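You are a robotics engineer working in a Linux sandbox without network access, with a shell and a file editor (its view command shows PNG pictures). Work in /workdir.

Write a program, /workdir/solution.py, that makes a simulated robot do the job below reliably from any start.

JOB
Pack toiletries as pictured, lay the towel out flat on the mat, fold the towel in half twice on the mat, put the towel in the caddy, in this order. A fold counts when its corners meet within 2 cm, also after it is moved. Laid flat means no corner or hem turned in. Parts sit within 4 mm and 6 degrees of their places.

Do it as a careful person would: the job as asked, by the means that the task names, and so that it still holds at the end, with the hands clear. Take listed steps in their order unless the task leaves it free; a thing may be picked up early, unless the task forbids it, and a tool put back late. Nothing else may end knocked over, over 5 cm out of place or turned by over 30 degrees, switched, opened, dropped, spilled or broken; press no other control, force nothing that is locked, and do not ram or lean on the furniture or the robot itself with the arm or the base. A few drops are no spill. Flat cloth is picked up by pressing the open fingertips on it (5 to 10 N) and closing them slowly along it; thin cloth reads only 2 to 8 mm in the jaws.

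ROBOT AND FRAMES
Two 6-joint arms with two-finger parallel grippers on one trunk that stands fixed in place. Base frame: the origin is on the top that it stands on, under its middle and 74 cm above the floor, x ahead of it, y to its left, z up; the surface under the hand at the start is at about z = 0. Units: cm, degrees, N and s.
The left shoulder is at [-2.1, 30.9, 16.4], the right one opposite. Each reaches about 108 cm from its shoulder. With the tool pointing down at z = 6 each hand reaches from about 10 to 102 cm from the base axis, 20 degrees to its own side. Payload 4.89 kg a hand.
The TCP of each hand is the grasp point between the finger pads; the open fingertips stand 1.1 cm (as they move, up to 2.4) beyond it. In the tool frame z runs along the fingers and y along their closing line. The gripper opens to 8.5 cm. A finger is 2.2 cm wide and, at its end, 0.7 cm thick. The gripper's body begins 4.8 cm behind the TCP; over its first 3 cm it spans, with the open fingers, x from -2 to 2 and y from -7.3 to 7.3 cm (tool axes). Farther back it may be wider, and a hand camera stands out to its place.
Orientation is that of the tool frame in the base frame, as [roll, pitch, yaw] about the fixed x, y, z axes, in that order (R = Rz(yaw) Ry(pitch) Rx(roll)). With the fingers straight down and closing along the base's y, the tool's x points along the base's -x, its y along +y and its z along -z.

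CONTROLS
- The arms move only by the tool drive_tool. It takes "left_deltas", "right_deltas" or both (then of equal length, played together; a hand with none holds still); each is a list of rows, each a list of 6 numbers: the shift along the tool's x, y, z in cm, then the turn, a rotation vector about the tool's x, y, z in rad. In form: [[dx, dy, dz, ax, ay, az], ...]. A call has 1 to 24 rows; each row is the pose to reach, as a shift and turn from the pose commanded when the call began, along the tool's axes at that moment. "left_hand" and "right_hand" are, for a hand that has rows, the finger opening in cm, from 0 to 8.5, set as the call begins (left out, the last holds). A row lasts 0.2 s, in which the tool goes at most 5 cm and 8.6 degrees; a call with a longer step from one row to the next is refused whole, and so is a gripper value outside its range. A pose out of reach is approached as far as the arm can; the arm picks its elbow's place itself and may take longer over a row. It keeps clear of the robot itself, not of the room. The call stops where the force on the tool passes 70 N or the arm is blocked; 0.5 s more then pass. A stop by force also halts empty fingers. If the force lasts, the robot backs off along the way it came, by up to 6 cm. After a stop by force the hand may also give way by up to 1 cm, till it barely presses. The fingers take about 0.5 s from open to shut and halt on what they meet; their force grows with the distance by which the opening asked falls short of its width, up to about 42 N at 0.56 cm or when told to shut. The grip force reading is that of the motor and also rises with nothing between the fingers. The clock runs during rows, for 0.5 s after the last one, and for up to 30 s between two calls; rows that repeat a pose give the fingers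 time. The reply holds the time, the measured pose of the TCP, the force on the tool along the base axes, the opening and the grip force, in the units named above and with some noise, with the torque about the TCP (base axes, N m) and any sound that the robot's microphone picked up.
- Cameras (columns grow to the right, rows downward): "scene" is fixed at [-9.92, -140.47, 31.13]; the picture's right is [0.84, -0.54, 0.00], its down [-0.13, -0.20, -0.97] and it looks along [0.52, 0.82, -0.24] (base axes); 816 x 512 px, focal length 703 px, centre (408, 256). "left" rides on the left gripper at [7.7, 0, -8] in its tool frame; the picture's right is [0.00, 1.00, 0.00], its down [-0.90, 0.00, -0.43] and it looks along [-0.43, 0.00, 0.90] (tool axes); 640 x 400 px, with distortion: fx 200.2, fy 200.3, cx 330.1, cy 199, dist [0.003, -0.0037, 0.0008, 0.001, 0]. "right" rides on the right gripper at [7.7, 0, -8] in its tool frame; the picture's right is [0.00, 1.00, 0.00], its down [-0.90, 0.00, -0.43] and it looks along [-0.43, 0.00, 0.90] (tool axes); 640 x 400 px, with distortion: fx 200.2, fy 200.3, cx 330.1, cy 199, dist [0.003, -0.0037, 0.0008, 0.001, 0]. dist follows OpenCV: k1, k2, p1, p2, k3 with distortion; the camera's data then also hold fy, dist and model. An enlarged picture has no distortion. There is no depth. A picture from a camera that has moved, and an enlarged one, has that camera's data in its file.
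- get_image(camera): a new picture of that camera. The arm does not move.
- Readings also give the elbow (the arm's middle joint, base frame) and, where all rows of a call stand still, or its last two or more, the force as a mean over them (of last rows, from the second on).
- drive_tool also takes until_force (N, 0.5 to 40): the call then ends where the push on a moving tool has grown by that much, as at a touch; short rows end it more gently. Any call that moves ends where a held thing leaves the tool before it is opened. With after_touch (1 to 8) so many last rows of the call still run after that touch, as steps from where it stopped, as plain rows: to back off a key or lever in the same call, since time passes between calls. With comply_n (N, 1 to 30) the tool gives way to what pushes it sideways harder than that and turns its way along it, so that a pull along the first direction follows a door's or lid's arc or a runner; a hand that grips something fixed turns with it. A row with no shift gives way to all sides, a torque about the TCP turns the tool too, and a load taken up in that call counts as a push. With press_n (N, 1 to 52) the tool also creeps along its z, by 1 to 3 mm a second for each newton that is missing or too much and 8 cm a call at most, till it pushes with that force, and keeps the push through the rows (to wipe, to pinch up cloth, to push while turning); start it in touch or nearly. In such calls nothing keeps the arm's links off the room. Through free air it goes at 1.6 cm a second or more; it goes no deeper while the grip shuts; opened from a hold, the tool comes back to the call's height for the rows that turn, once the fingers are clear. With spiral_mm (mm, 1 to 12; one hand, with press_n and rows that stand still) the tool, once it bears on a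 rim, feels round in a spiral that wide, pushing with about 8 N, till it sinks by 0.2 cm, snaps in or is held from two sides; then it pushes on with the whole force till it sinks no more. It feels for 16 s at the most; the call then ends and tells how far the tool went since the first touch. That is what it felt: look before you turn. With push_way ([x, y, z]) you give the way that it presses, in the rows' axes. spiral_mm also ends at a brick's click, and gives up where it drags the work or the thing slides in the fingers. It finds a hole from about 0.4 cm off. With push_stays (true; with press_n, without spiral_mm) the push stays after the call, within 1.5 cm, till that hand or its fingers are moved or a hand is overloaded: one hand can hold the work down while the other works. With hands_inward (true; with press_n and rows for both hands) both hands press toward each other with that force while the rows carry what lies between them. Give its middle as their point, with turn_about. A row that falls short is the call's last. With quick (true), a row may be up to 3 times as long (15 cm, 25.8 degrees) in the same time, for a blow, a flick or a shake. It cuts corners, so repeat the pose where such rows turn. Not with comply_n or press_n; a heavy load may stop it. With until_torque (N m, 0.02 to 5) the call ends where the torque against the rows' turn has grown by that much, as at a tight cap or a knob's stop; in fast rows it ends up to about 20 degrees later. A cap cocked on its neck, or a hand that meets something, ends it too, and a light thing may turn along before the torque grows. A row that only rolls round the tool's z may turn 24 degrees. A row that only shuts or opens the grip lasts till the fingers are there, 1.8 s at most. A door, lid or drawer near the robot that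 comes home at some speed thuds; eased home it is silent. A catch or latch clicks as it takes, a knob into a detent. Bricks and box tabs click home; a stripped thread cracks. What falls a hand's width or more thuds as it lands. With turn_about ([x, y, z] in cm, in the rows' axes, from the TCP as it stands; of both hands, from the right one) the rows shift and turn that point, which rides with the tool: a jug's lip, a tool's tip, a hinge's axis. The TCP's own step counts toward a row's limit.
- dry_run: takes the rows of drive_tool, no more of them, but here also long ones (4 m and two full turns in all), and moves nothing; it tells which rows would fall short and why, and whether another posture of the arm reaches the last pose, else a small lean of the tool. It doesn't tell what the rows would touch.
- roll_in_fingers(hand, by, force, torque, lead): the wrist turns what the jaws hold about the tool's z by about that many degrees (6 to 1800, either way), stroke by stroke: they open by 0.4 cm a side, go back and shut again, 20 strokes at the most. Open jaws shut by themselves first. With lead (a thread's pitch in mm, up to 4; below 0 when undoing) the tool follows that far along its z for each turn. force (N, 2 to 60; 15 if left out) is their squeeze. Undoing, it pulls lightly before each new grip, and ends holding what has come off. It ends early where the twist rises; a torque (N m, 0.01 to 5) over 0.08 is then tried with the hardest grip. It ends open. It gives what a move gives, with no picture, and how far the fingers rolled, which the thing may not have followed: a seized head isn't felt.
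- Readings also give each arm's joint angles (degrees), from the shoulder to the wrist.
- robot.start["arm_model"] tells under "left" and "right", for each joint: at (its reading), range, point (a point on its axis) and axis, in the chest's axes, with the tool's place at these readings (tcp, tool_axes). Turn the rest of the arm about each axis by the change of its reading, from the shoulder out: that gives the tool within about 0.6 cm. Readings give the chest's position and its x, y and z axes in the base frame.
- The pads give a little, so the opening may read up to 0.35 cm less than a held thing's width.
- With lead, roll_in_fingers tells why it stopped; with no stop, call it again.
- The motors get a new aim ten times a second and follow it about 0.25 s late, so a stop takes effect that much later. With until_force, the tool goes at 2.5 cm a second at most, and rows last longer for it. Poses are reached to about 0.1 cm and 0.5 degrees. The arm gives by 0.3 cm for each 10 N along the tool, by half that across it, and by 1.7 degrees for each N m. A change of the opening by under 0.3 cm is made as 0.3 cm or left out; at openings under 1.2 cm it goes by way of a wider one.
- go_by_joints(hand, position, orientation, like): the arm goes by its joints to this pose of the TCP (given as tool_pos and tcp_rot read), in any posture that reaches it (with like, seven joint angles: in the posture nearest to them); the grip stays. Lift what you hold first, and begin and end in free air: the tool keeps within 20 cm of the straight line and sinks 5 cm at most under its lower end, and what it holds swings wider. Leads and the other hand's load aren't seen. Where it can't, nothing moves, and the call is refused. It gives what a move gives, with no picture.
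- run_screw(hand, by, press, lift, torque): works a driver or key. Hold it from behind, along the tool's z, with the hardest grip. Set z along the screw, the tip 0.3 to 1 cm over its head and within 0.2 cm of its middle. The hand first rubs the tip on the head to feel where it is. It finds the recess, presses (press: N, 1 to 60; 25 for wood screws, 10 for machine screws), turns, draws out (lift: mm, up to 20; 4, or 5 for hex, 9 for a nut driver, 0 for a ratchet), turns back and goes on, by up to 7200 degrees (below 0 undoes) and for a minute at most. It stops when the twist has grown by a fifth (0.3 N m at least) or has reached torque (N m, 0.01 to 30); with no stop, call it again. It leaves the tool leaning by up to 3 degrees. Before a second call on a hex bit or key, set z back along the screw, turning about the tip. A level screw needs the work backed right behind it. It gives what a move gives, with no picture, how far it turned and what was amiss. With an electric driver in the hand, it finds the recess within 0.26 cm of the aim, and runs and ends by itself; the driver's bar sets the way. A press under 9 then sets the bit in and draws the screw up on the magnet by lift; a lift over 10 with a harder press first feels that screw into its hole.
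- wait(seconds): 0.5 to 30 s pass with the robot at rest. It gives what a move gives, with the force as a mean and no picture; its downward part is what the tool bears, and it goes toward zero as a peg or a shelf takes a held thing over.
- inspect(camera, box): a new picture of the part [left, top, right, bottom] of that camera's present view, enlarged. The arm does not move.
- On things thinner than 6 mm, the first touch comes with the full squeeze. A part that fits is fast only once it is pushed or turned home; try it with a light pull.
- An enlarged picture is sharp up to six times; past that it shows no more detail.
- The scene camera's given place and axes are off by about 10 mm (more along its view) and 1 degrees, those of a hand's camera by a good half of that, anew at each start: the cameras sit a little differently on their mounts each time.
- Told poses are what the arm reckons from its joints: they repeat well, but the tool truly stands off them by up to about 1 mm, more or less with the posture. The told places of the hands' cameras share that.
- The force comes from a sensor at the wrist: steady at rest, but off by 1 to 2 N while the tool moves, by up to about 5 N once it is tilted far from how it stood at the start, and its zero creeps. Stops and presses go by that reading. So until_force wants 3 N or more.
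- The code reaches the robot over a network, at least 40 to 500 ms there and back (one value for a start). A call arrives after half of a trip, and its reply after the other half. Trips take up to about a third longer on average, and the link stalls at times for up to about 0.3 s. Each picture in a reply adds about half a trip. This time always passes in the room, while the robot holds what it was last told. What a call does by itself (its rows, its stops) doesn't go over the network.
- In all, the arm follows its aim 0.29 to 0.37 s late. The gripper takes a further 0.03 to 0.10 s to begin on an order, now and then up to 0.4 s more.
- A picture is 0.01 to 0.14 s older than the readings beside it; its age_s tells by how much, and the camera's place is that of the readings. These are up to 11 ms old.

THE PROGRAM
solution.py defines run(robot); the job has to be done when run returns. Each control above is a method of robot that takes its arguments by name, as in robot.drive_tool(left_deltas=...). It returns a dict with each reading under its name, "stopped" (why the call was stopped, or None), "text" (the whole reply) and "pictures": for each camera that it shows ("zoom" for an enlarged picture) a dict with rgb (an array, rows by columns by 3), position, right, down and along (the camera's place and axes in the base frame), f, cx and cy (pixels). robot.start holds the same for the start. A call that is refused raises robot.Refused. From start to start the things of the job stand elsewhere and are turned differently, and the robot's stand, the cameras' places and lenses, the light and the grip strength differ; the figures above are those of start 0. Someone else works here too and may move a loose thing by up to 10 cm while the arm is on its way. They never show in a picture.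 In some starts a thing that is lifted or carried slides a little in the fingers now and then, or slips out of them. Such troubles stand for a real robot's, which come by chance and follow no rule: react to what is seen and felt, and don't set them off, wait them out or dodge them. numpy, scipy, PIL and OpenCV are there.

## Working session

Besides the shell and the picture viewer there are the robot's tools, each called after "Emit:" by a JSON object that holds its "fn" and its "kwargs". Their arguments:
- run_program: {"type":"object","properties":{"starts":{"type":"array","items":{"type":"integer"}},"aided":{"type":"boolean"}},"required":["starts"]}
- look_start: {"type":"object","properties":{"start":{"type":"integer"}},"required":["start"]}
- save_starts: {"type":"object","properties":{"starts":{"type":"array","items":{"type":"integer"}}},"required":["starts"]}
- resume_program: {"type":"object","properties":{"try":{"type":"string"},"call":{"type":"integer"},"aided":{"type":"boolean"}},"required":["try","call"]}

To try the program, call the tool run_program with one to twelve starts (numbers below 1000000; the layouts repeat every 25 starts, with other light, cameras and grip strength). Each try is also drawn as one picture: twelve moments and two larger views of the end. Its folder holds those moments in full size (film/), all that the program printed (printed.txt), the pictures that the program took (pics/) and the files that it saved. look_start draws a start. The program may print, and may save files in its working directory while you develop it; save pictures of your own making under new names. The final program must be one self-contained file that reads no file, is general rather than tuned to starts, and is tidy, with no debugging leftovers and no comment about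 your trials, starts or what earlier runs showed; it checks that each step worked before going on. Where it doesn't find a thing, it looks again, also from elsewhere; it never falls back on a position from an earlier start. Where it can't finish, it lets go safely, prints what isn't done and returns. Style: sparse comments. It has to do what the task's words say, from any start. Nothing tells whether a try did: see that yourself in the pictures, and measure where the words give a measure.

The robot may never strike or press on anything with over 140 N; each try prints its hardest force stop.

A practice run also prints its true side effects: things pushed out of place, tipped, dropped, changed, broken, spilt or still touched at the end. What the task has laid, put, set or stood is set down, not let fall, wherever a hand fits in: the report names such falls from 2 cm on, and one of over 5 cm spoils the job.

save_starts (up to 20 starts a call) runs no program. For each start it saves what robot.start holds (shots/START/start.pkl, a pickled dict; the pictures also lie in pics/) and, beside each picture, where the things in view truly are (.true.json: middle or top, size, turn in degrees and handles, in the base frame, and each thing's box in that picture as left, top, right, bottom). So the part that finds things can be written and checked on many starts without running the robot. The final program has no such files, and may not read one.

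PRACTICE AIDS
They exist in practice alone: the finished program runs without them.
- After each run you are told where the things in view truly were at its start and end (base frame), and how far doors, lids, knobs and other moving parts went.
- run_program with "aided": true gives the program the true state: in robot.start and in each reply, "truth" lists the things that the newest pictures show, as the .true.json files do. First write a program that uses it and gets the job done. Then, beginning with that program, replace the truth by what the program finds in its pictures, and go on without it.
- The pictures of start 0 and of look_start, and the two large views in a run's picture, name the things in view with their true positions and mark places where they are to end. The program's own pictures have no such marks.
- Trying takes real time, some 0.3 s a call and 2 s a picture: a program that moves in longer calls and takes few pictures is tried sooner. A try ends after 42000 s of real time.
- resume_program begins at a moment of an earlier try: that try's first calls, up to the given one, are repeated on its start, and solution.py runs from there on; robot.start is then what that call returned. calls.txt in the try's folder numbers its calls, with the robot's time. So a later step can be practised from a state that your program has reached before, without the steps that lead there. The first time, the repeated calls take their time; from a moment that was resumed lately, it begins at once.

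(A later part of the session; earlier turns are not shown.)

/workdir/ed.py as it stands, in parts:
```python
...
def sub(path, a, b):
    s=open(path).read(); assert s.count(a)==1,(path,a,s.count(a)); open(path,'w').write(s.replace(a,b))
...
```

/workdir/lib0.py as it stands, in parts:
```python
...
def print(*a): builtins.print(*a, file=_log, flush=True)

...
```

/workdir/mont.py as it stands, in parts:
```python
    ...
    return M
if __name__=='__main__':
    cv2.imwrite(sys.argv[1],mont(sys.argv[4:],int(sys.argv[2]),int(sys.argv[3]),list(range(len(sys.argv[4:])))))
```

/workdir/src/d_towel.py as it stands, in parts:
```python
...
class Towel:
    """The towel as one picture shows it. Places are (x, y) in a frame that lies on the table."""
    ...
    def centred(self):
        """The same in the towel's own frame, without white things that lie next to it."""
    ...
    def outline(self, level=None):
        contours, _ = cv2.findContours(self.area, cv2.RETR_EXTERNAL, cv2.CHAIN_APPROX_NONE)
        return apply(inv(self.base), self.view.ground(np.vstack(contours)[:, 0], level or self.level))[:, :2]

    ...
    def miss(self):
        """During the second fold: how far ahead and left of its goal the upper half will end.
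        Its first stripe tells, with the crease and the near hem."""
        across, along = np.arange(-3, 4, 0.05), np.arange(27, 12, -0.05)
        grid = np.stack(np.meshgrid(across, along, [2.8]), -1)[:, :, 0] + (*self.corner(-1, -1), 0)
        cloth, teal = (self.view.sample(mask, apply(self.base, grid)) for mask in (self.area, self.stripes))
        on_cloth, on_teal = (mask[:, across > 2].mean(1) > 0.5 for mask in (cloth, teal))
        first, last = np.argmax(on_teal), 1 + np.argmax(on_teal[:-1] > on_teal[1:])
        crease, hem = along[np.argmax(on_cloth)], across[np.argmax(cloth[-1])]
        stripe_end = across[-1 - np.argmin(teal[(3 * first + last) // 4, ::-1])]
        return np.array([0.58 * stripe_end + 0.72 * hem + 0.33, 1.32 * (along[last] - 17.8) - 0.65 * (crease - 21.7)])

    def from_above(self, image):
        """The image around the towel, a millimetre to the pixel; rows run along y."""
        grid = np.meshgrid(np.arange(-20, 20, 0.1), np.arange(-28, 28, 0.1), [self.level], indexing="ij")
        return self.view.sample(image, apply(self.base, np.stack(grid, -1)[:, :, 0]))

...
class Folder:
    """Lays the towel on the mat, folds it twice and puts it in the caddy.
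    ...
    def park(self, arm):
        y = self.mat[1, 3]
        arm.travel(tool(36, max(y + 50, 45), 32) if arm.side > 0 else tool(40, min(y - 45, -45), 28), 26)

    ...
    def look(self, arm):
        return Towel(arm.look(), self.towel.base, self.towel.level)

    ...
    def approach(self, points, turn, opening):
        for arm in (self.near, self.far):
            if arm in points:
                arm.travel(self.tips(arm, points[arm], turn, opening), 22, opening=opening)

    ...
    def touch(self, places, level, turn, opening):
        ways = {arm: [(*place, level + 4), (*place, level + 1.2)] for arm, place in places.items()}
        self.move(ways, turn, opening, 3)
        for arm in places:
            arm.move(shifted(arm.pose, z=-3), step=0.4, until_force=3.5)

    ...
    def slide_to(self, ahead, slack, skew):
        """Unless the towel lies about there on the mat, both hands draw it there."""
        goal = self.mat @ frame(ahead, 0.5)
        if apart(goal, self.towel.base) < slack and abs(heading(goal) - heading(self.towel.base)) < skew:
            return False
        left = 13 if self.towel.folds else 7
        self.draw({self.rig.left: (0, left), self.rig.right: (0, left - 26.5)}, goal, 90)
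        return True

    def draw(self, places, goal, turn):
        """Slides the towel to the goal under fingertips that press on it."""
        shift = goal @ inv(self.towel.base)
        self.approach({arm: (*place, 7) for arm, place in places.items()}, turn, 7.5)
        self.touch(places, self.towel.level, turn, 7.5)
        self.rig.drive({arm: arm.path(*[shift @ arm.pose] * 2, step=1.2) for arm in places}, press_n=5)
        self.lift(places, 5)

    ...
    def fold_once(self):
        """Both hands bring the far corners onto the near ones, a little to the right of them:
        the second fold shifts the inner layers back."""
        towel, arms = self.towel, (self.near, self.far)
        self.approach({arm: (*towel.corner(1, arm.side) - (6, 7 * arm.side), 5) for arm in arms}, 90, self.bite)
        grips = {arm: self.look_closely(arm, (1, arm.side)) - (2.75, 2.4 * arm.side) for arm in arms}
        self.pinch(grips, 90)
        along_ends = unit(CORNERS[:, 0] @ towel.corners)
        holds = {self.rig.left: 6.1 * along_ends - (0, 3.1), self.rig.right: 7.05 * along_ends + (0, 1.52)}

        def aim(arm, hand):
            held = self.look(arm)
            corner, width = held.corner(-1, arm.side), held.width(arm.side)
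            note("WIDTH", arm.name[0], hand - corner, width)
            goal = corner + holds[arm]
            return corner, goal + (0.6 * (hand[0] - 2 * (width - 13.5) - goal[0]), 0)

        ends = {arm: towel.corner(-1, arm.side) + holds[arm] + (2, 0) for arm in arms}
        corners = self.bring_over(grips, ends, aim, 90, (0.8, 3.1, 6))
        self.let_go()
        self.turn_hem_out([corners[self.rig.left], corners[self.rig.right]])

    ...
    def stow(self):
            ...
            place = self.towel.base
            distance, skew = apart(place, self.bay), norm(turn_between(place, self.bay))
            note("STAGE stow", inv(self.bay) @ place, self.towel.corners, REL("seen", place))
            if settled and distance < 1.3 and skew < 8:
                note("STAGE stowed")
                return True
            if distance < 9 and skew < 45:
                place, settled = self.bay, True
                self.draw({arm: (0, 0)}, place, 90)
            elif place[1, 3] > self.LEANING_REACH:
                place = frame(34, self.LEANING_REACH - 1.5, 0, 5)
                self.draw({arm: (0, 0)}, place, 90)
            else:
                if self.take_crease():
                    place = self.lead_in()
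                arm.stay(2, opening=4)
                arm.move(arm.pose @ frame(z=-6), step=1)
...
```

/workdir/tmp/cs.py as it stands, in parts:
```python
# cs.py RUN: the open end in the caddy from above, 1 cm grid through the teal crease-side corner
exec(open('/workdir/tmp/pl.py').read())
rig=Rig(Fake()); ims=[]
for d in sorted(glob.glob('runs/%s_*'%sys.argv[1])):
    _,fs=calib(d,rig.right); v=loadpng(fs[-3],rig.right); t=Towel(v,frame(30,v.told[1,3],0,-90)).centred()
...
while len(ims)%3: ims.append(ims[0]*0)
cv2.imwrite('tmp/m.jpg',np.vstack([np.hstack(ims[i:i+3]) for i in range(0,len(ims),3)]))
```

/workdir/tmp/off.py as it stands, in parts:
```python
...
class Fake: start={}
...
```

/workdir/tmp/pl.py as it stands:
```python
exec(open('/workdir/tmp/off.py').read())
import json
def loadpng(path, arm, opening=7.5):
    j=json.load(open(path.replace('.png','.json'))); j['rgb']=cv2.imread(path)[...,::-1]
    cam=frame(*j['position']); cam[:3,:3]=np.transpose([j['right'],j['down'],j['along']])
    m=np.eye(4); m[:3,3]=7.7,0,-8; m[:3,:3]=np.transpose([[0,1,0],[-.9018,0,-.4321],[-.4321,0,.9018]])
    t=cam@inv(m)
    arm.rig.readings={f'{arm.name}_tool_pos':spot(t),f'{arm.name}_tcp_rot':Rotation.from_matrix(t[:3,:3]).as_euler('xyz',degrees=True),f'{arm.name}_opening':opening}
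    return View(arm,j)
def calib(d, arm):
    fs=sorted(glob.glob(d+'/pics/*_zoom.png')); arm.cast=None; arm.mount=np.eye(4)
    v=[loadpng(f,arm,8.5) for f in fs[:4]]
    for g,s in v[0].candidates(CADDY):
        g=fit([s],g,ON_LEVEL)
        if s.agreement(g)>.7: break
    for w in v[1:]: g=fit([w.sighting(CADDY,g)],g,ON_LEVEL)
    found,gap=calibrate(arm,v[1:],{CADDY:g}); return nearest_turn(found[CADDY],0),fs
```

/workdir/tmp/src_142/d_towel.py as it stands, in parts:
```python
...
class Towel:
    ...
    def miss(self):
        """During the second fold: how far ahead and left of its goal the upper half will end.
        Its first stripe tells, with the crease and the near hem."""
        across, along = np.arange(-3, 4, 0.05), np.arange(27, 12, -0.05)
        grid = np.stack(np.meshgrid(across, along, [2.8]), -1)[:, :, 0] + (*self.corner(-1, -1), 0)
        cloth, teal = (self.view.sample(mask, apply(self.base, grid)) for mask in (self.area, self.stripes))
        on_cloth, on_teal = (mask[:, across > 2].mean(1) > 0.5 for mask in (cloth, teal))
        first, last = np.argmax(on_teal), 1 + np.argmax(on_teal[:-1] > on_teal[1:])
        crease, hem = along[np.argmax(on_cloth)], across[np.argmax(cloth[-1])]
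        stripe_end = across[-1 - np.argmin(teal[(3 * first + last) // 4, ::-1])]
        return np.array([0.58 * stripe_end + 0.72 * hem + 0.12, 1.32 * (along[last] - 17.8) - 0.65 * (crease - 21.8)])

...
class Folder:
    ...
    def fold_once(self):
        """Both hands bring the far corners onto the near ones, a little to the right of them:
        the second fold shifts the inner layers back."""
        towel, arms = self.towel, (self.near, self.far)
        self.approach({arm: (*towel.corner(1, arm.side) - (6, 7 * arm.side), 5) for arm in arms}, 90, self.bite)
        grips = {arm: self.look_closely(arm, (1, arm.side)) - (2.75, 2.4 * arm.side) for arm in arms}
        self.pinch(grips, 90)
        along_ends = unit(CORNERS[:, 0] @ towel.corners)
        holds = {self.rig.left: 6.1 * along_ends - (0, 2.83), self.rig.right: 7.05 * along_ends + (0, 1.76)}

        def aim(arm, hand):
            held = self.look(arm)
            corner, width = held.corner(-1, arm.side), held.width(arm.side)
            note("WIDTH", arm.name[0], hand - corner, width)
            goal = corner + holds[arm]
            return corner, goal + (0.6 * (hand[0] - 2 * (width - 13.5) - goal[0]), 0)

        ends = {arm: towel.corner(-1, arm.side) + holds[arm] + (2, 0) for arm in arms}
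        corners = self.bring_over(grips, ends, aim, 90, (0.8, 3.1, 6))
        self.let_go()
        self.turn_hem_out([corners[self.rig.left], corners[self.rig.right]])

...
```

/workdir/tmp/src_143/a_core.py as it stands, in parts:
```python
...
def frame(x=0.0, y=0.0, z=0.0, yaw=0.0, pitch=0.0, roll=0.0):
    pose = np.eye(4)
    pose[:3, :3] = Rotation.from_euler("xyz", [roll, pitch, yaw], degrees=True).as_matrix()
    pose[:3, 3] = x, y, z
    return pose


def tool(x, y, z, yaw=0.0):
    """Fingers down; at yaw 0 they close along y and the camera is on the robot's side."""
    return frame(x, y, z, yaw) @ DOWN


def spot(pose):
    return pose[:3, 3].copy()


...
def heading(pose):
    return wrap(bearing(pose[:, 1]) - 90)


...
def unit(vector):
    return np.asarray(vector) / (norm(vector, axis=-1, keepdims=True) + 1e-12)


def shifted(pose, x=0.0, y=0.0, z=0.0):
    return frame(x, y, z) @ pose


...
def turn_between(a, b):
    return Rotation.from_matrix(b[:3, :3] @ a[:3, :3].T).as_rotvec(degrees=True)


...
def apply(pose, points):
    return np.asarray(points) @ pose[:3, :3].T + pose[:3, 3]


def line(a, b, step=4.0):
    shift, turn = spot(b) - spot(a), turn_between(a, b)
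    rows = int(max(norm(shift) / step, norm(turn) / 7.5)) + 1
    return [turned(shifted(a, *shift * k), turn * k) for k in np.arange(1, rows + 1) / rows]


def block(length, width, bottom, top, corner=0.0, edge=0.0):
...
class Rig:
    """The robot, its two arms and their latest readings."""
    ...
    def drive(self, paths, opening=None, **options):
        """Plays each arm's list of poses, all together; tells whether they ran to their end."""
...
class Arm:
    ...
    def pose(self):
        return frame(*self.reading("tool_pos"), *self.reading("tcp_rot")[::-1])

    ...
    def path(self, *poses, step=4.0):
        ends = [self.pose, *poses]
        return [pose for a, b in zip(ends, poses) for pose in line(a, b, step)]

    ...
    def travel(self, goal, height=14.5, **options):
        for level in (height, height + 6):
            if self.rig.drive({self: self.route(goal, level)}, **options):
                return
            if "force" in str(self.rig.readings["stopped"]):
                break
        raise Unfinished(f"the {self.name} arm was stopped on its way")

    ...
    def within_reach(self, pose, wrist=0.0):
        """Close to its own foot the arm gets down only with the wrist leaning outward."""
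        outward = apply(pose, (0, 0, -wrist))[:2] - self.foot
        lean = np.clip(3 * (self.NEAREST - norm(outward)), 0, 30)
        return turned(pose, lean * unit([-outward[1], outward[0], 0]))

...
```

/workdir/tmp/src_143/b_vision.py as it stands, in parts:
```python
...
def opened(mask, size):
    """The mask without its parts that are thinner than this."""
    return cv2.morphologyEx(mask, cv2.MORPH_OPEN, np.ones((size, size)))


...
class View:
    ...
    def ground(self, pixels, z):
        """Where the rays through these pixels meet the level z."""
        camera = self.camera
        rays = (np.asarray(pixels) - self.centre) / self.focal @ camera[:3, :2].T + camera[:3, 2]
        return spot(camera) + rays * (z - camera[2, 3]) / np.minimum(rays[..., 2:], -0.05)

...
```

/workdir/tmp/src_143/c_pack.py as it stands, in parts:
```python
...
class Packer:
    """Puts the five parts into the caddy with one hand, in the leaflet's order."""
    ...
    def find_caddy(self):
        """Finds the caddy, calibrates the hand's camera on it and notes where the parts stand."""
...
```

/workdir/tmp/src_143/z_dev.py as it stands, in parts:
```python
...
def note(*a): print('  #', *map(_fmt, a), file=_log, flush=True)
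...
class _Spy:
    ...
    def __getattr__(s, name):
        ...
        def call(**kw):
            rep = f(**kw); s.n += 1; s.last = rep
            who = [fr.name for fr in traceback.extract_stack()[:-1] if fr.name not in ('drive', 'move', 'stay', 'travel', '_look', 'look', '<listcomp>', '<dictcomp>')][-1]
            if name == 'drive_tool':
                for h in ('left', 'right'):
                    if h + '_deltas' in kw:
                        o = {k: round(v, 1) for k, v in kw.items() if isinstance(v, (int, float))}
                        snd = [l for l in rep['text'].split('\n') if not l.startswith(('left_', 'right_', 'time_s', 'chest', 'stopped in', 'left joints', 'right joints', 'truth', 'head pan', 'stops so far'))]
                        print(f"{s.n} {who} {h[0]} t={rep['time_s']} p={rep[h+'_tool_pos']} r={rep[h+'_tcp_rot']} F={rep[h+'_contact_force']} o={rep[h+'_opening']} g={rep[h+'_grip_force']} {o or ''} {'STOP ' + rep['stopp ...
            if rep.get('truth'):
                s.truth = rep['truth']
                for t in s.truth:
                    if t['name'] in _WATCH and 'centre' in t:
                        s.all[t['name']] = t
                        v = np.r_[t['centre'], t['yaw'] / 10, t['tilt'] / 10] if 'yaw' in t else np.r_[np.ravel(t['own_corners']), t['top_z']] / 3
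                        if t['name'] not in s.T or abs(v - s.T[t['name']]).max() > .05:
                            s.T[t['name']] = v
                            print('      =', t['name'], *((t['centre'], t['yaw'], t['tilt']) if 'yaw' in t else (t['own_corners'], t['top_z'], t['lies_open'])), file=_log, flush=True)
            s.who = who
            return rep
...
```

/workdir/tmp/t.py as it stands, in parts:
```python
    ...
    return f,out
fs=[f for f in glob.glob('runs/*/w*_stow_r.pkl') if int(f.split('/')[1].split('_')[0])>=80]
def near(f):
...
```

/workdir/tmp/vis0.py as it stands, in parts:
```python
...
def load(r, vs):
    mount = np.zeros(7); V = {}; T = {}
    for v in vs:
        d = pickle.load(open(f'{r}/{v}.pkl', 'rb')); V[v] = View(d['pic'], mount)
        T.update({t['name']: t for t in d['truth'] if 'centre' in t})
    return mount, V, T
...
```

```bash
cd /workdir && cat > tmp/cg.py <<'E'
# cg.py RUN..: crease-side gap (lower minus upper half) on the mat and in the bay, with true own corners
exec(open('/workdir/tmp/pl.py').read())
rig=Rig(Fake())
def gap(v,base):
    t=Towel(v,base).centred()
    te=apply(inv(t.base),v.ground(np.argwhere(opened(t.stripes,3))[:,::-1],1.9))[:,:2]
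    o=t.outline(1.0)
    def corner(p):
        c=p[np.argmax(p@(1,-1))]
        near=p[(p[:,0]>c[0]-1.0)&(p[:,0]<c[0]-.2)&(p[:,1]<c[1]+1.5)]; side=p[(p[:,1]<c[1]+.9)&(p[:,0]>c[0]-1)]
        return np.array([side[:,0].max(),near[:,1].min() if len(near) else c[1]])
    return t,corner(te),corner(o)
f=lambda v:'(%4.1f %4.1f)'%tuple(v[:2])
out=[]
if __name__=='__main__':
 for run in sys.argv[1:]:
  for d in sorted(glob.glob('runs/%s_*'%run)):
    fs=sorted(glob.glob(d+'/w*_stow_r.pkl')); line_=[d[5:].replace('start','')]; rec=[]
    if len(fs)<2: continue
    for p,yaw in ((fs[0],0),(fs[-1],-90)):
        v=load(p,rig.right)
        try: t,a,b=gap(v,frame(30,v.told[1,3],0,yaw))
        except Setback: continue
        tw=[x for x in v.d['truth'] if x['name']=='towel']
        if not tw: line_+=['gap',f(b-a),'%.1f'%norm(b-a),'|']; continue
        c=apply(inv(t.base),np.array(tw[0]['own_corners']))[:,:2]
        line_+=['c0',f(c[0]-c[1]),'c2',f(c[2]-c[1]),'c3',f(c[3]-c[1]),'up',f(a-c[1]),'lo',f(b-c[1]),'%.1f'%norm(b-a),'|']
        rec.append(np.array([c[0],c[2],c[3],a,b])-c[1])
    print(*line_)
    if len(rec)==2: out.append((d,np.array(rec)))
 pickle.dump(out,open('tmp/cg.pkl','wb'))
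E
python3 tmp/cg.py 106 107 119 144
```

```text
106_300 c0 (-0.4  0.2) c2 (-0.6 -0.2) c3 (-0.3 -0.9) up (13.2  0.2) lo (13.4 -1.4) 1.7 | c0 (-0.5 -0.2) c2 (-0.5 -0.1) c3 (-0.0 -1.1) up (13.4 -0.2) lo (13.7 -0.5) 0.4 |
106_302 c0 (-0.6  0.1) c2 (-0.3 -0.3) c3 (-0.0 -0.9) up (13.3  0.1) lo (13.4 -1.4) 1.5 | c0 (-0.7 -0.1) c2 (-0.3 -0.2) c3 ( 0.1 -0.9) up (13.4  0.0) lo (13.7 -0.0) 0.3 |
106_304 c0 ( 0.2 -0.2) c2 ( 0.0 -0.9) c3 ( 0.3 -1.1) up (14.0  0.0) lo (13.5 -1.5) 1.6 | c0 ( 0.1 -0.5) c2 ( 0.2 -0.8) c3 ( 0.5 -1.2) up (14.2 -0.8) lo (14.5 -0.9) 0.3 |
106_305 c0 (-0.5  0.1) c2 (-0.1 -0.5) c3 (-0.1 -0.9) up (13.1 -0.2) lo (13.5 -1.4) 1.2 | c0 (-0.7 -0.3) c2 (-0.1 -0.2) c3 (-0.1 -0.8) up (13.0 -0.2) lo (13.2 -1.1) 0.9 |
106_306 c0 (-0.3  0.2) c2 (-0.2 -0.8) c3 (-0.1 -0.8) up (13.6  0.0) lo (13.7 -1.5) 1.6 | c0 (-0.7  0.5) c2 (-0.3 -0.8) c3 (-0.2 -0.4) up (13.3 -0.4) lo (13.5 -0.6) 0.3 |
106_307 c0 (-0.4  0.0) c2 (-0.1 -0.5) c3 (-0.1 -0.8) up (13.4 -0.1) lo (13.5 -1.5) 1.4 | c0 (-0.7 -0.4) c2 (-0.3 -0.3) c3 (-0.2 -0.9) up (13.5 -0.3) lo (13.8 -0.4) 0.3 |
106_309 c0 ( 0.1  1.0) c2 (-0.5  0.1) c3 ( 1.1 -1.2) up (13.7  0.5) lo (13.4 -1.1) 1.6 | c0 (-0.0  0.4) c2 (-0.3  0.1) c3 ( 1.4 -1.5) up (13.9 -0.0) lo (13.0 -1.1) 1.4 |
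106_310 c0 (-0.6  0.1) c2 (-0.4 -0.4) c3 (-0.3 -0.8) up (13.2 -0.1) lo (13.5 -1.5) 1.4 | c0 (-0.3 -0.7) c2 (-0.3 -0.5) c3 (-0.0 -1.0) up (13.5 -0.4) lo (13.8 -0.5) 0.3 |
106_311 c0 (-0.2  0.2) c2 (-0.2 -0.3) c3 (-0.1 -0.9) up (13.5 -0.1) lo (13.6 -1.4) 1.3 | c0 (-0.5 -0.1) c2 (-0.3 -0.2) c3 ( 0.0 -0.9) up (13.7 -0.2) lo (13.9 -0.3) 0.3 |
106_312 c0 (-0.2  0.1) c2 (-0.2 -0.5) c3 ( 0.1 -0.9) up (13.3  0.3) lo (13.6 -1.4) 1.7 | c0 (-0.5 -0.3) c2 (-0.1 -0.4) c3 ( 0.2 -1.1) up (13.5 -0.1) lo (13.7 -0.3) 0.3 |
106_314 c0 (-1.5  0.4) c2 (-0.2 -0.5) c3 (-0.9 -0.6) up (12.1  0.7) lo (13.5 -0.9) 2.2 | c0 (-0.9  1.2) c2 (-0.3 -0.3) c3 (-0.6 -0.2) up (12.1 -0.4) lo (13.0 -1.9) 1.8 |
106_315 c0 (-0.9 -0.1) c2 (-0.0 -0.8) c3 (-0.4 -1.0) up (12.8  0.2) lo (13.7 -0.7) 1.3 | c0 (-0.9 -0.1) c2 (-0.1 -0.5) c3 (-0.1 -0.9) up (12.9  0.3) lo (13.2 -0.1) 0.6 |
107_305 c0 (-0.5  0.4) c2 (-0.7 -0.4) c3 (-0.1 -0.6) up (13.4  0.3) lo (13.2 -1.4) 1.7 | c0 (-0.7  0.2) c2 (-0.7 -0.3) c3 (-0.1 -0.7) up (13.4  0.4) lo (12.8 -1.1) 1.6 |
107_309 c0 (-0.4  0.3) c2 (-0.1 -0.4) c3 ( 0.2 -0.8) up (13.5  0.1) lo (13.6 -1.1) 1.1 | c0 (-0.3 -0.5) c2 (-0.2 -0.5) c3 ( 0.2 -1.0) up (13.7 -0.6) lo (14.0 -0.8) 0.3 |
107_313 c0 (-1.1  0.4) c2 ( 0.1 -0.7) c3 (-0.4 -1.0) up (12.5  0.3) lo (13.6 -1.1) 1.8 | c0 (-0.8  0.4) c2 ( 0.1 -0.4) c3 (-0.0 -0.7) up (12.9  0.1) lo (13.3 -0.1) 0.4 |
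107_314 c0 ( 0.0  0.5) c2 (-0.0 -0.8) c3 (-0.1 -1.0) up (13.5  0.1) lo (13.5 -1.6) 1.7 | c0 (-0.0 -0.1) c2 (-0.0 -0.5) c3 ( 0.1 -0.9) up (13.8 -0.3) lo (14.1 -0.5) 0.3 |
107_316 c0 (-0.4  0.1) c2 (-0.2 -0.2) c3 ( 0.0 -0.9) up (13.5 -0.2) lo (13.5 -1.5) 1.3 | c0 (-0.5 -0.4) c2 (-0.2 -0.2) c3 ( 0.1 -1.1) up (13.6 -0.2) lo (13.9 -0.4) 0.3 |
107_317 c0 (-0.2  0.4) c2 (-0.2 -0.4) c3 ( 0.8 -0.6) up (13.9  0.6) lo (13.7 -1.1) 1.7 | c0 ( 0.0 -0.4) c2 (-0.2 -0.5) c3 ( 0.9 -1.0) up (14.1  0.0) lo (14.3 -0.2) 0.3 |
107_318 c0 (-0.6  0.4) c2 ( 0.2 -0.5) c3 ( 0.2 -1.1) up (12.9  0.7) lo (13.7 -1.1) 2.0 | c0 (-0.6  0.2) c2 ( 0.0 -0.3) c3 ( 0.1 -1.0) up (12.9  0.2) lo (13.0 -1.0) 1.2 |
107_320 c0 ( 0.4  0.1) c2 (-0.8 -0.6) c3 ( 0.2 -0.8) up (14.0  0.5) lo (13.3 -1.4) 2.0 | c0 ( 0.1 -0.3) c2 (-0.5 -0.4) c3 ( 0.3 -1.1) up (14.1 -0.6) lo (14.3 -0.8) 0.3 |
107_321 c0 (-1.1  0.4) c2 (-0.3 -0.4) c3 (-0.6 -0.6) up (12.7  0.4) lo (13.5 -1.5) 2.1 | c0 (-1.3  0.7) c2 (-0.4 -0.4) c3 (-0.5 -0.3) up (12.6  0.4) lo (12.9  0.2) 0.4 |
107_322 c0 (-1.0  0.6) c2 ( 0.0 -0.5) c3 (-0.8 -0.8) up (12.3  0.4) lo (13.7 -0.8) 1.8 | c0 (-1.5  0.4) c2 (-0.2 -0.2) c3 (-0.9 -0.5) up (12.3  0.1) lo (13.1 -0.7) 1.1 |
107_323 c0 (-0.4 -0.1) c2 (-0.0 -1.0) c3 (-0.2 -1.1) up (13.4 -0.2) lo (13.6 -1.2) 1.1 | c0 (-0.4 -0.4) c2 ( 0.0 -0.9) c3 (-0.1 -1.0) up (13.6 -0.3) lo (13.9 -0.4) 0.3 |
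107_324 c0 (-0.7  0.6) c2 (-0.3 -0.5) c3 ( 0.1 -1.0) up (13.1  0.1) lo (13.6 -1.4) 1.6 | c0 (-0.7  0.2) c2 (-0.3 -0.3) c3 ( 0.2 -1.1) up (13.4 -0.3) lo (13.8 -0.5) 0.4 |
119_300 c0 ( 0.1 12.1) c2 (-0.3 -0.6) c3 ( 0.2 -0.8) up (13.2  2.5) lo (13.5 -1.1) 3.5 | c0 (-1.3  0.3) c2 (-0.1 -0.7) c3 ( 0.2 -0.6) up (12.7  0.0) lo (13.1 -0.2) 0.4 |
119_302 c0 (-0.1  0.4) c2 (-0.0 -0.5) c3 ( 0.6 -1.2) up (13.4  0.5) lo (13.5 -1.0) 1.6 | c0 (-0.2 -0.2) c2 (-0.0 -0.4) c3 ( 0.8 -1.3) up (13.6  0.6) lo (13.8  0.4) 0.3 |
119_319 c0 ( 0.2  0.4) c2 (-0.6 -0.3) c3 ( 0.9 -0.7) up (14.0  0.7) lo (13.1 -1.3) 2.2 | c0 ( 1.3 -1.3) c2 ( 0.1 -0.6) c3 ( 1.6 -1.4) up (15.1 -0.7) lo (15.3 -0.8) 0.3 |
119_322 c0 (-0.2 -0.2) c2 (-0.1 -0.8) c3 ( 0.6 -1.2) up (13.6  0.3) lo (13.4 -1.1) 1.4 | c0 ( 0.2 -0.6) c2 (-0.0 -0.5) c3 ( 0.9 -1.2) up (14.3  0.1) lo (13.4 -1.5) 1.8 |
144_705 c0 ( 0.9  0.0) c2 (-0.1 -1.2) c3 (-0.0 -1.0) up (13.6  0.3) lo (13.4 -2.0) 2.3 | c0 ( 0.3  0.0) c2 (-0.1 -1.2) c3 ( 0.1 -1.1) up (13.8 -0.2) lo (12.6 -2.2) 2.4 |
144_708 c0 ( 0.3  0.1) c2 (-0.1 -0.8) c3 ( 0.5 -1.2) up (14.0  0.1) lo (13.5 -1.6) 1.8 | c0 ( 0.1 -0.3) c2 (-0.1 -0.5) c3 ( 0.5 -1.3) up (14.3 -0.8) lo (14.6 -0.9) 0.3 |
144_710 c0 ( 0.3  0.2) c2 (-0.0 -1.2) c3 ( 0.1 -0.8) up (13.7  0.4) lo (13.5 -1.6) 2.0 | c0 ( 0.1  0.1) c2 ( 0.1 -1.3) c3 ( 0.2 -0.6) up (13.8 -0.1) lo (12.6 -1.8) 2.0 |
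144_712 c0 ( 0.1  0.1) c2 ( 0.1 -1.1) c3 ( 0.2 -1.0) up (13.7  0.2) lo (13.4 -1.6) 1.9 | c0 (-0.3  0.0) c2 ( 0.1 -1.2) c3 (-0.0 -0.8) up (13.8 -0.4) lo (14.1 -0.6) 0.3 |
144_729 c0 ( 0.8 -0.2) c2 ( 0.0 -1.4) c3 ( 0.4 -1.3) up (14.0 -0.1) lo (13.5 -2.1) 2.0 | c0 ( 0.4 -0.2) c2 ( 0.0 -1.3) c3 ( 0.3 -1.3) up (14.0 -0.8) lo (12.7 -2.8) 2.4 |
144_741 c0 (-0.1  0.1) c2 ( 0.2 -0.9) c3 ( 0.9 -1.5) up (13.8  0.3) lo (13.6 -1.5) 1.8 | c0 (-0.3 -0.2) c2 (-0.1 -0.5) c3 ( 0.5 -1.2) up (13.9  0.0) lo (14.1 -0.2) 0.4 |
144_766 c0 ( 0.5  0.1) c2 ( 0.1 -1.0) c3 ( 0.1 -0.9) up (13.7  0.4) lo (13.6 -1.7) 2.1 | c0 ( 0.1  0.0) c2 ( 0.1 -1.3) c3 ( 0.0 -0.7) up (13.9  0.4) lo (13.0 -1.6) 2.2 |
```

```bash
cd /workdir && cat > tmp/flat.py <<'E'
exec(open('/workdir/tmp/pl.py').read())
rig=Rig(Fake()); rows=[]
for d in sys.argv[1:]:
    d='runs/'+d.replace('_','_start'); ims=[]
    for p in sorted(glob.glob(d+'/w*_overview_?.pkl'))[-4:]:
        v=load(p,rig.right if p[-5]=='r' else rig.left); t=Towel(v,frame(38,v.told[1,3]-4)).centred()
        im=np.stack([t.from_above(v.rgb[...,c]) for c in (2,1,0)],-1).astype(np.uint8).copy()
        for y in (60,500): cv2.line(im,(y,0),(y,400),(0,0,255),1)
        for x in v.d['truth']:
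            if x['name']=='towel':
                for c in apply(inv(t.base),np.array(x['own_corners'])): cv2.circle(im,(int(10*c[1]+280),int(10*c[0]+200)),2,(255,0,255),-1)
        ims.append(im[40:360][::-1,::-1])
    rows.append(np.hstack(ims[:3]))
cv2.imwrite('tmp/m.jpg',np.vstack(rows))
E
python3 tmp/flat.py 144_766 144_710 107_309
```

```text
(no output)
```

View /workdir/tmp/m.jpg

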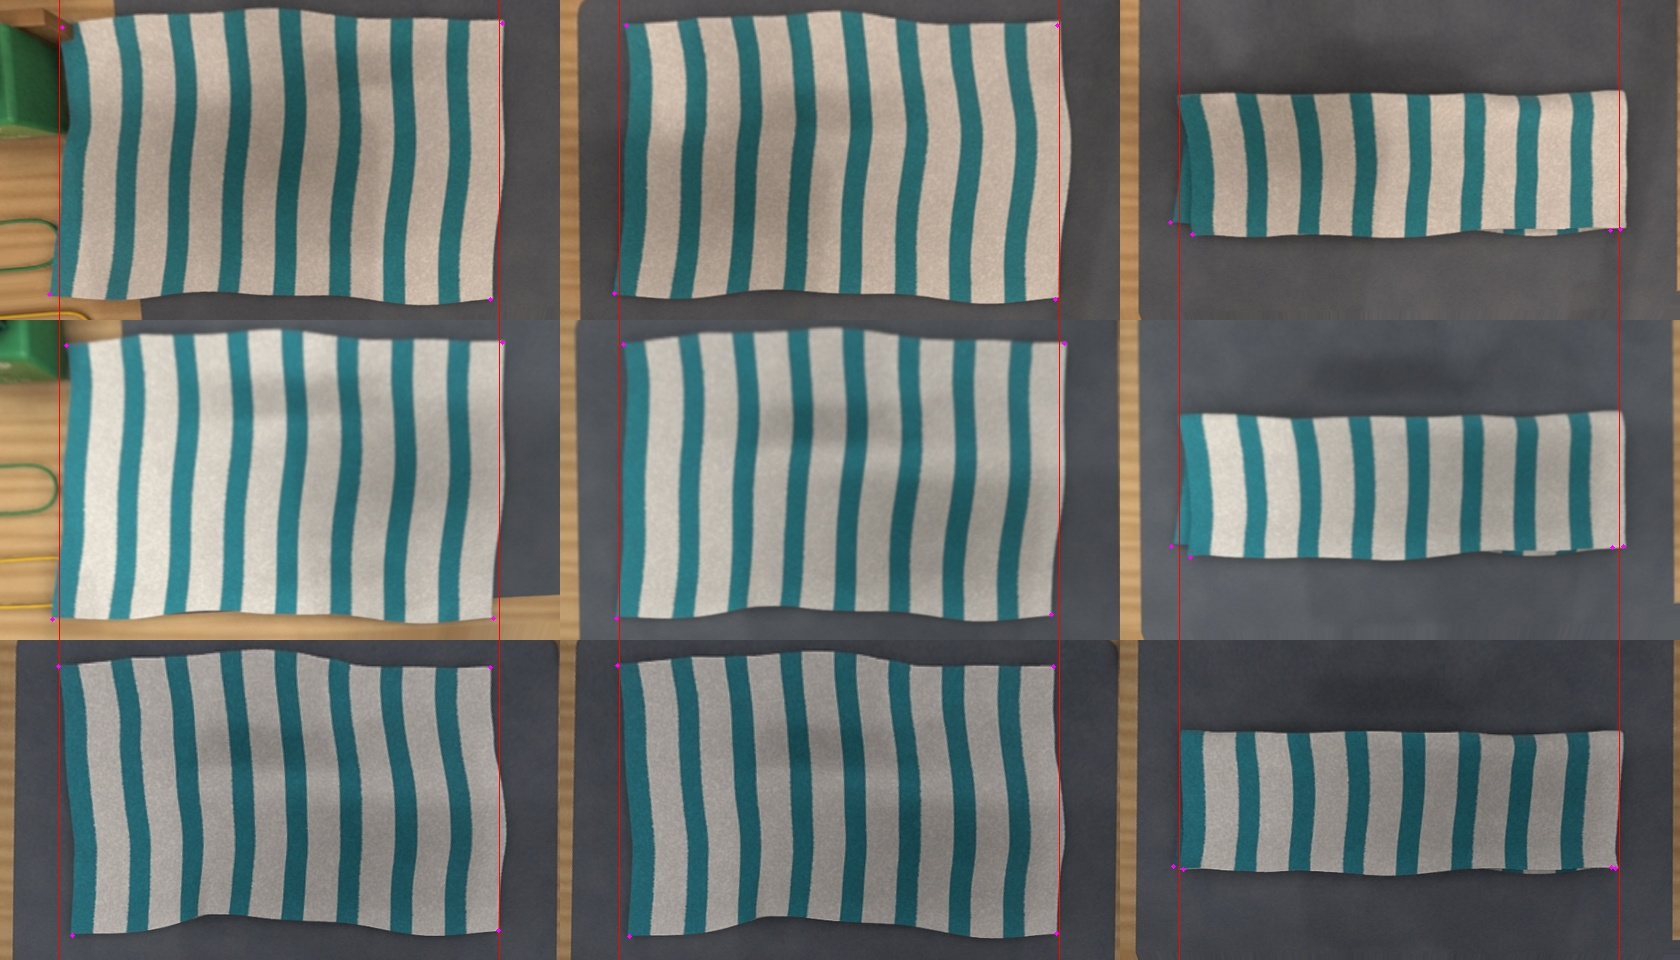

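```bash
cd /workdir && cat ed.py && cat > tmp/e.py <<'E'
from ed import *
sub(A,'''def line(a, b, step=4.0):
    shift, turn = spot(b) - spot(a), turn_between(a, b)
''','''def line(a, b, step=4.0):
    """Poses from a to b; a wide turn goes the way round that doesn't wind up the wrist."""
    shift, turn = spot(b) - spot(a), turn_between(a, b)
    if abs(turn[2]) > 90 and abs(heading(a) + turn[2]) > 180:
        turn -= 360 * unit(turn)
''')
sub(T,"(0, 3.1), self.rig.right: 7.05 * along_ends + (0, 1.52)","(0, 2.83), self.rig.right: 7.05 * along_ends + (0, 1.76)")
sub(T,"0.72 * hem + 0.33","0.72 * hem + 0.25")
sub(T,"(crease - 21.7)","(crease - 21.8)")
sub(T,'''(0, left - 26.5)}, goal, 90)
''','''(0, left - 26.5)}, goal, 0.9)
''')
sub(T,'''    def draw(self, places, goal, turn):
        """Slides the towel to the goal under fingertips that press on it."""
        shift = goal @ inv(self.towel.base)
        self.approach({arm: (*place, 7) for arm, place in places.items()}, turn, 7.5)
        self.touch(places, self.towel.level, turn, 7.5)
        self.rig.drive({arm: arm.path(*[shift @ arm.pose] * 2, step=1.2) for arm in places}, press_n=5)
''','''    def draw(self, places, goal, beyond=0.0):
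        """Slides the towel to the goal under fingertips that press on it.
        Its hems lag behind, which going a little beyond the goal and back makes up for."""
        self.approach({arm: (*place, 7) for arm, place in places.items()}, 90, 7.5)
        self.touch(places, self.towel.level, 90, 7.5)
        paths = {}
        for arm in places:
            end = goal @ inv(self.towel.base) @ arm.pose
            past = shifted(end, *beyond * unit(spot(end) - spot(arm.pose)))
            paths[arm] = arm.path(past, past, past, end, end, step=1.2)
        self.rig.drive(paths, press_n=5)
''')
s=open(T).read().replace("self.draw({arm: (0, 0)}, place, 90)","self.draw({arm: (0, 0)}, place)"); open(T,'w').write(s)
E
PYTHONPATH=. python3 tmp/e.py; cat > tmp/x8.py <<'E'
def dev_run(robot):
    rig = Rig(robot)
    rig.drive({arm: arm.path(tool(*arm.pose[:2, 3], 38)) for arm in (rig.left, rig.right)})
    rig.left.travel(tool(36, 55, 40))
    p = Packer(rig.right); p.find_caddy()
    f = Folder(rig, p)
    def stow():
        f.park(rig.left); rig.right.travel(rig.right.within_reach(f.towel.base @ tool(0, 1, 19, 90)), opening=7.5); rig.right.look(); return True
    f.stow = stow
    try: f.run()
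    except Unfinished as e: note('material UNFINISHED', e)
E
sed -i 's/if len(fs)<2: continue/if len(fs)<1: continue/; s/for p,yaw in ((fs\[0\],0),(fs\[-1\],-90)):/for p,yaw in ((fs[0],0),):/' tmp/cg.py
./build.sh tmp/x8.py; grep -n "self.draw" src/d_towel.py
```

```text
A,V,P,T,R=['/workdir/src/'+n+'.py' for n in ('a_core','b_vision','c_pack','d_towel','e_run')]
def sub(path, a, b):
    s=open(path).read(); assert s.count(a)==1,(path,a,s.count(a)); open(path,'w').write(s.replace(a,b))
def between(path, a, b, new):
    s=open(path).read(); i=s.index(a); j=s.index(b,i) if b else len(s); open(path,'w').write(s[:i]+new+s[j:])
306:        self.draw({self.rig.left: (0, left), self.rig.right: (0, left - 26.5)}, goal, 0.9)
448:                self.draw({arm: (0, 0)}, place)
451:                self.draw({arm: (0, 0)}, place)
```

Emit:
{"fn": "run_program", "kwargs": {"starts": [710,712,766,729,705,309], "aided": true}}

```text
start 710: the program ran to its end; ended at 199 s after 84 calls; force stops 0; side effects: none; picture: runs/145_start710/film.png
truly, at the start (base frame, cm): caddy middle [33.9, -93.4, 1.6], turned -89.0 degrees; soap dish middle [32.1, -69.2, 1.3], turned -90.0 degrees; pink soap middle [40.6, -69.3, 1.6], turned -85.0 degrees; travel shampoo middle [46.6, -77.4, 5.1], turned 0.0 degrees; soap dish lid middle [48.9, -69.3, 1.5], turned -90.0 degrees; shampoo cap middle [35.6, -77.4, 1.3], turned 90.0 degrees; towel middle [31.8, -20.9, 0.4], its own corners [[19.0, 2.7, 0.6], [16.7, -41.3, 0.4], [44.2, -43.8, 0.4], [46.3, -0.2, 0.3]], 100% lying open; mat top [38.5, -33.0, 0.2], turned -90.0 degrees; caddy top [29.2, -93.5, 0.4], turned -89.0 degrees; mosquito trap middle [47.0, 4.5, 6.8], turned -90.0 degrees; emergency lantern middle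 [47.3, 16.4, 7.5], turned -90.0 degrees; green lead middle [32.0, 13.8, 0.2]; white toiletry tray middle [40.6, -71.8, 0.6], turned -90.0 degrees; wifi router middle [48.1, 27.8, 7.3], turned -90.0 degrees; yellow lead middle [22.5, 10.3, 0.2]; green small plug middle [34.2, 28.5, 0.5], turned 0.0 degrees
truly, at the end (base frame, cm): caddy middle [33.9, -93.4, 1.6], turned -89.0 degrees; soap dish middle [32.1, -69.2, 1.3], turned -90.0 degrees; pink soap middle [40.6, -69.3, 1.6], turned -85.0 degrees; travel shampoo middle [46.6, -77.4, 5.1], turned 0.0 degrees; soap dish lid middle [48.9, -69.3, 1.5], turned -90.0 degrees; shampoo cap middle [35.6, -77.4, 1.3], turned 90.0 degrees; towel middle [35.4, -40.8, 1.3], its own corners [[28.9, -50.7, 2.6], [29.3, -50.8, 0.4], [29.1, -51.4, 1.0], [29.0, -51.7, 1.6]], 27% lying open; mat top [38.5, -33.0, 0.2], turned -90.0 degrees; caddy top [29.2, -93.5, 0.4], turned -89.0 degrees; charging chart middle [63.9, 39.0, 18.7], turned -90.0 degrees; battery pack middle [47.1, 61.2, 6.9], turned -90.0 degrees; wifi router middle [48.1, 27.8, 7.3], turned -90.0 degrees; green small plug middle [34.2, 28.5, 0.5], turned 0.0 degrees; green wide plug middle [29.8, 28.7, 0.5], turned 0.0 degrees; white toiletry tray middle [40.6, -71.8, 0.6], turned -90.0 degrees; yellow small plug middle [24.7, 24.2, 0.6], turned 0.0 degrees

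start 712: the program ran to its end; ended at 181 s after 78 calls; force stops 0; side effects: none; picture: runs/145_start712/film.png
truly, at the start (base frame, cm): caddy middle [36.4, -41.8, 1.6], turned -88.0 degrees; soap dish middle [30.2, -18.6, 1.3], turned -90.0 degrees; pink soap middle [38.7, -18.6, 1.6], turned -85.0 degrees; travel shampoo middle [44.7, -26.7, 5.1], turned 0.0 degrees; soap dish lid middle [47.0, -18.6, 1.5], turned -90.0 degrees; shampoo cap middle [33.7, -26.7, 1.3], turned 90.0 degrees; towel middle [33.6, 30.9, 0.4], its own corners [[20.7, 54.5, 0.3], [18.6, 10.4, 0.4], [46.0, 8.0, 0.4], [47.7, 51.7, 0.2]], 100% lying open; mat top [38.5, 17.0, 0.2], turned -90.0 degrees; caddy top [31.7, -42.0, 0.4], turned -88.0 degrees; caddy leaflet middle [64.6, -32.0, 13.3], turned -90.0 degrees; white toiletry tray middle [38.7, -21.1, 0.6], turned -90.0 degrees
truly, at the end (base frame, cm): caddy middle [36.4, -41.8, 1.6], turned -88.0 degrees; soap dish middle [30.2, -18.6, 1.3], turned -90.0 degrees; pink soap middle [38.7, -18.6, 1.6], turned -85.0 degrees; travel shampoo middle [44.7, -26.7, 5.1], turned 0.0 degrees; soap dish lid middle [47.0, -18.6, 1.5], turned -90.0 degrees; shampoo cap middle [33.7, -26.7, 1.3], turned 90.0 degrees; towel middle [36.0, 8.8, 1.4], its own corners [[30.1, -1.2, 2.3], [29.7, -1.4, 0.4], [29.7, -2.1, 1.0], [30.4, -2.6, 1.5]], 28% lying open; mat top [38.5, 17.0, 0.2], turned -90.0 degrees; emergency lantern middle [47.3, 66.4, 7.5], turned -90.0 degrees; mosquito trap middle [46.2, 55.3, 6.8], turned -93.0 degrees; green lead middle [32.0, 63.8, 0.2]; yellow lead middle [22.5, 60.3, 0.2]; white toiletry tray middle [38.7, -21.1, 0.6], turned -90.0 degrees; charging chart middle [63.9, 89.0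, 18.7], turned -90.0 degrees

start 766: the program ran to its end; ended at 171 s after 76 calls; force stops 0; side effects: none; picture: runs/145_start766/film.png
truly, at the start (base frame, cm): caddy middle [36.0, -41.6, 1.6], turned -90.0 degrees; soap dish middle [31.5, -18.5, 1.3], turned -90.0 degrees; pink soap middle [40.0, -18.5, 1.6], turned -85.0 degrees; travel shampoo middle [46.0, -26.6, 5.1], turned 0.0 degrees; soap dish lid middle [48.3, -18.5, 1.5], turned -90.0 degrees; shampoo cap middle [35.0, -26.6, 1.3], turned 90.0 degrees; towel middle [38.4, 29.2, 0.4], its own corners [[26.7, 53.2, 0.3], [22.6, 9.3, 0.4], [50.0, 5.8, 0.4], [53.2, 49.7, 0.9]], 100% lying open; mat top [38.5, 17.0, 0.2], turned -90.0 degrees; caddy top [31.3, -41.6, 0.4], turned -90.0 degrees; caddy leaflet middle [64.6, -32.0, 13.3], turned -90.0 degrees; white toiletry tray middle [40.0, -21.0, 0.6], turned -90.0 degrees
truly, at the end (base frame, cm): caddy middle [36.0, -41.6, 1.6], turned -90.0 degrees; soap dish middle [31.5, -18.5, 1.3], turned -90.0 degrees; pink soap middle [40.0, -18.5, 1.6], turned -85.0 degrees; travel shampoo middle [46.0, -26.6, 5.1], turned 0.0 degrees; soap dish lid middle [48.3, -18.5, 1.5], turned -90.0 degrees; shampoo cap middle [35.0, -26.6, 1.3], turned 90.0 degrees; towel middle [36.0, 8.7, 1.3], its own corners [[30.1, -1.4, 2.3], [29.8, -1.4, 0.4], [29.8, -2.3, 1.0], [30.2, -2.6, 1.5]], 27% lying open; mat top [38.5, 17.0, 0.2], turned -90.0 degrees; caddy top [31.3, -41.6, 0.4], turned -90.0 degrees; emergency lantern middle [47.3, 66.4, 7.5], turned -90.0 degrees; mosquito trap middle [47.0, 54.5, 6.8], turned -90.0 degrees; wifi router middle [48.1, 77.8, 7.3], turned -90.0 degrees; green lead middle [32.0, 63.8, 0.2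]; green small plug middle [34.2, 78.5, 0.5], turned 0.0 degrees; yellow lead middle [22.5, 60.3, 0.2]; white toiletry tray middle [40.0, -21.0, 0.6], turned -90.0 degrees

start 729: the program ran to its end; ended at 176 s after 78 calls; force stops 0; side effects: none; picture: runs/145_start729/film.png
truly, at the start (base frame, cm): caddy middle [35.3, -51.2, 1.6], turned -92.0 degrees; soap dish middle [31.5, -28.5, 1.3], turned -90.0 degrees; pink soap middle [40.0, -28.5, 1.6], turned -85.0 degrees; travel shampoo middle [46.0, -36.6, 5.1], turned 0.0 degrees; soap dish lid middle [48.3, -28.5, 1.5], turned -90.0 degrees; shampoo cap middle [35.0, -36.6, 1.3], turned 90.0 degrees; towel middle [33.2, 20.2, 0.4], its own corners [[20.4, 43.8, 0.5], [18.2, -0.3, 0.4], [45.7, -2.5, 0.4], [47.0, 40.6, 0.1]], 100% lying open; mat top [38.5, 7.0, 0.2], turned -90.0 degrees; caddy top [30.6, -51.0, 0.4], turned -92.0 degrees; caddy leaflet middle [64.6, -42.0, 13.3], turned -90.0 degrees; white toiletry tray middle [40.0, -31.0, 0.6], turned -90.0 degrees
truly, at the end (base frame, cm): caddy middle [35.3, -51.2, 1.6], turned -92.0 degrees; soap dish middle [31.5, -28.5, 1.3], turned -90.0 degrees; pink soap middle [40.0, -28.5, 1.6], turned -85.0 degrees; travel shampoo middle [46.0, -36.6, 5.1], turned 0.0 degrees; soap dish lid middle [48.3, -28.5, 1.5], turned -90.0 degrees; shampoo cap middle [35.0, -36.6, 1.3], turned 90.0 degrees; towel middle [35.9, -0.7, 1.4], its own corners [[30.0, -10.8, 2.2], [29.9, -10.8, 0.4], [29.8, -11.6, 1.1], [30.5, -12.4, 1.5]], 27% lying open; mat top [38.5, 7.0, 0.2], turned -90.0 degrees; emergency lantern middle [47.3, 56.4, 7.5], turned -90.0 degrees; mosquito trap middle [46.8, 44.5, 6.8], turned -91.0 degrees;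 wifi router middle [48.1, 67.8, 7.3], turned -90.0 degrees; green lead middle [32.0, 53.8, 0.2]; yellow lead middle [22.5, 50.3, 0.2]; white toiletry tray middle [40.0, -31.0, 0.6], turned -90.0 degrees; charging chart middle [63.8, 79.0, 18.7], turned -90.0 degrees

start 705: the program ran to its end; ended at 210 s after 92 calls; force stops 0; side effects: none; picture: runs/145_start705/film.png
truly, at the start (base frame, cm): caddy middle [36.5, -41.8, 1.6], turned -90.0 degrees; soap dish middle [31.5, -18.5, 1.3], turned -90.0 degrees; pink soap middle [40.0, -18.5, 1.6], turned -85.0 degrees; travel shampoo middle [46.0, -26.6, 5.1], turned 0.0 degrees; soap dish lid middle [48.3, -18.5, 1.5], turned -90.0 degrees; shampoo cap middle [35.0, -26.6, 1.3], turned 90.0 degrees; towel middle [32.9, 29.8, 0.4], its own corners [[20.5, 53.7, 0.5], [17.4, 9.7, 0.5], [44.8, 6.7, 0.4], [47.3, 49.9, 0.4]], 100% lying open; mat top [38.5, 17.0, 0.2], turned -90.0 degrees; caddy top [31.8, -41.8, 0.4], turned -90.0 degrees; caddy leaflet middle [64.7, -31.9, 13.3], turned -90.0 degrees; white toiletry tray middle [40.0, -21.0, 0.6], turned -90.0 degrees; mosquito trap middle [47.0, 54.5, 6.8], turned -90.0 degrees
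truly, at the end (base frame, cm): caddy middle [36.5, -41.8, 1.6], turned -90.0 degrees; soap dish middle [31.5, -18.5, 1.3], turned -90.0 degrees; pink soap middle [40.0, -18.5, 1.6], turned -85.0 degrees; travel shampoo middle [46.0, -26.6, 5.1], turned 0.0 degrees; soap dish lid middle [48.3, -18.5, 1.5], turned -90.0 degrees; towel middle [36.0, 8.6, 1.3], its own corners [[30.1, -1.4, 2.4], [30.1, -1.6, 0.4], [29.9, -2.5, 1.0], [30.4, -3.0, 1.7]], 27% lying open; mat top [38.5, 17.0, 0.2], turned -90.0 degrees; emergency lantern middle [47.3, 66.4, 7.5], turned -90.0 degrees; mosquito trap middle [47.0, 54.5, 6.8], turned -90.0 degrees; green lead middle [32.0, 63.8, 0.2]; yellow lead middle [22.5, 60.3, 0.2]; white toiletry tray middle [40.0, -21.0, 0.6], turned -90.0 degrees; charging chart middle [63.8, 89.0, 18.7], turned -90.0 degrees

start 309: the program ran to its end; ended at 280 s after 106 calls; force stops 0; side effects: none; picture: runs/145_start309/film.png
truly, at the start (base frame, cm): caddy middle [33.4, -92.8, 1.6], turned -93.0 degrees; soap dish middle [28.5, -68.5, 1.3], turned -91.0 degrees; pink soap middle [37.0, -68.7, 1.6], turned -86.0 degrees; travel shampoo middle [42.8, -76.9, 5.1], turned -1.0 degrees; soap dish lid middle [45.3, -68.9, 1.5], turned -91.0 degrees; shampoo cap middle [31.8, -76.7, 1.3], turned 89.0 degrees; towel middle [42.1, -21.4, 0.4], its own corners [[27.9, 1.2, 0.3], [28.6, -43.0, 0.4], [56.2, -43.2, 0.4], [54.9, 0.8, 0.8]], 100% lying open; mat top [38.5, -33.0, 0.2], turned -90.0 degrees; caddy top [28.7, -92.5, 0.4], turned -93.0 degrees; mosquito trap middle [46.7, 4.7, 6.8], turned -93.0 degrees; emergency lantern middle [47.3, 16.4, 7.5], turned -90.0 degrees; green lead middle [32.0, 13.8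, 0.2]; white toiletry tray middle [37.0, -71.2, 0.6], turned -91.0 degrees; wifi router middle [48.1, 27.8, 7.3], turned -90.0 degrees; yellow lead middle [22.5, 10.3, 0.2]
truly, at the end (base frame, cm): caddy middle [33.4, -92.8, 1.6], turned -93.0 degrees; soap dish middle [28.5, -68.5, 1.3], turned -91.0 degrees; pink soap middle [37.0, -68.7, 1.6], turned -86.0 degrees; travel shampoo middle [42.8, -76.9, 5.1], turned -1.0 degrees; soap dish lid middle [45.3, -68.9, 1.5], turned -91.0 degrees; shampoo cap middle [31.8, -76.7, 1.3], turned 89.0 degrees; towel middle [35.5, -39.5, 1.3], its own corners [[29.7, -49.9, 2.3], [29.5, -49.9, 0.5], [29.6, -50.4, 1.1], [30.1, -50.8, 1.7]], 27% lying open; mat top [38.5, -33.0, 0.2], turned -90.0 degrees; caddy top [28.7, -92.5, 0.4], turned -93.0 degrees; charging chart middle [63.9, 39.0, 18.7], turned -90.0 degrees; wifi router middle [48.1, 27.8, 7.3], turned -90.0 degrees; green small plug middle [34.2, 28.5, 0.5], turned 0.0 degrees; green wide plug middle [29.8, 28.7, 0.5], turned 0.0 degrees; white toiletry tray middle [37.0, -71.2, 0.6], turned -91.0 degrees; yellow small plug middle [24.7, 24.2, 0.6], turned 0.0 degrees; emergency lantern middle [47.3, 16.4, 7.5], turned -90.0 degrees
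```

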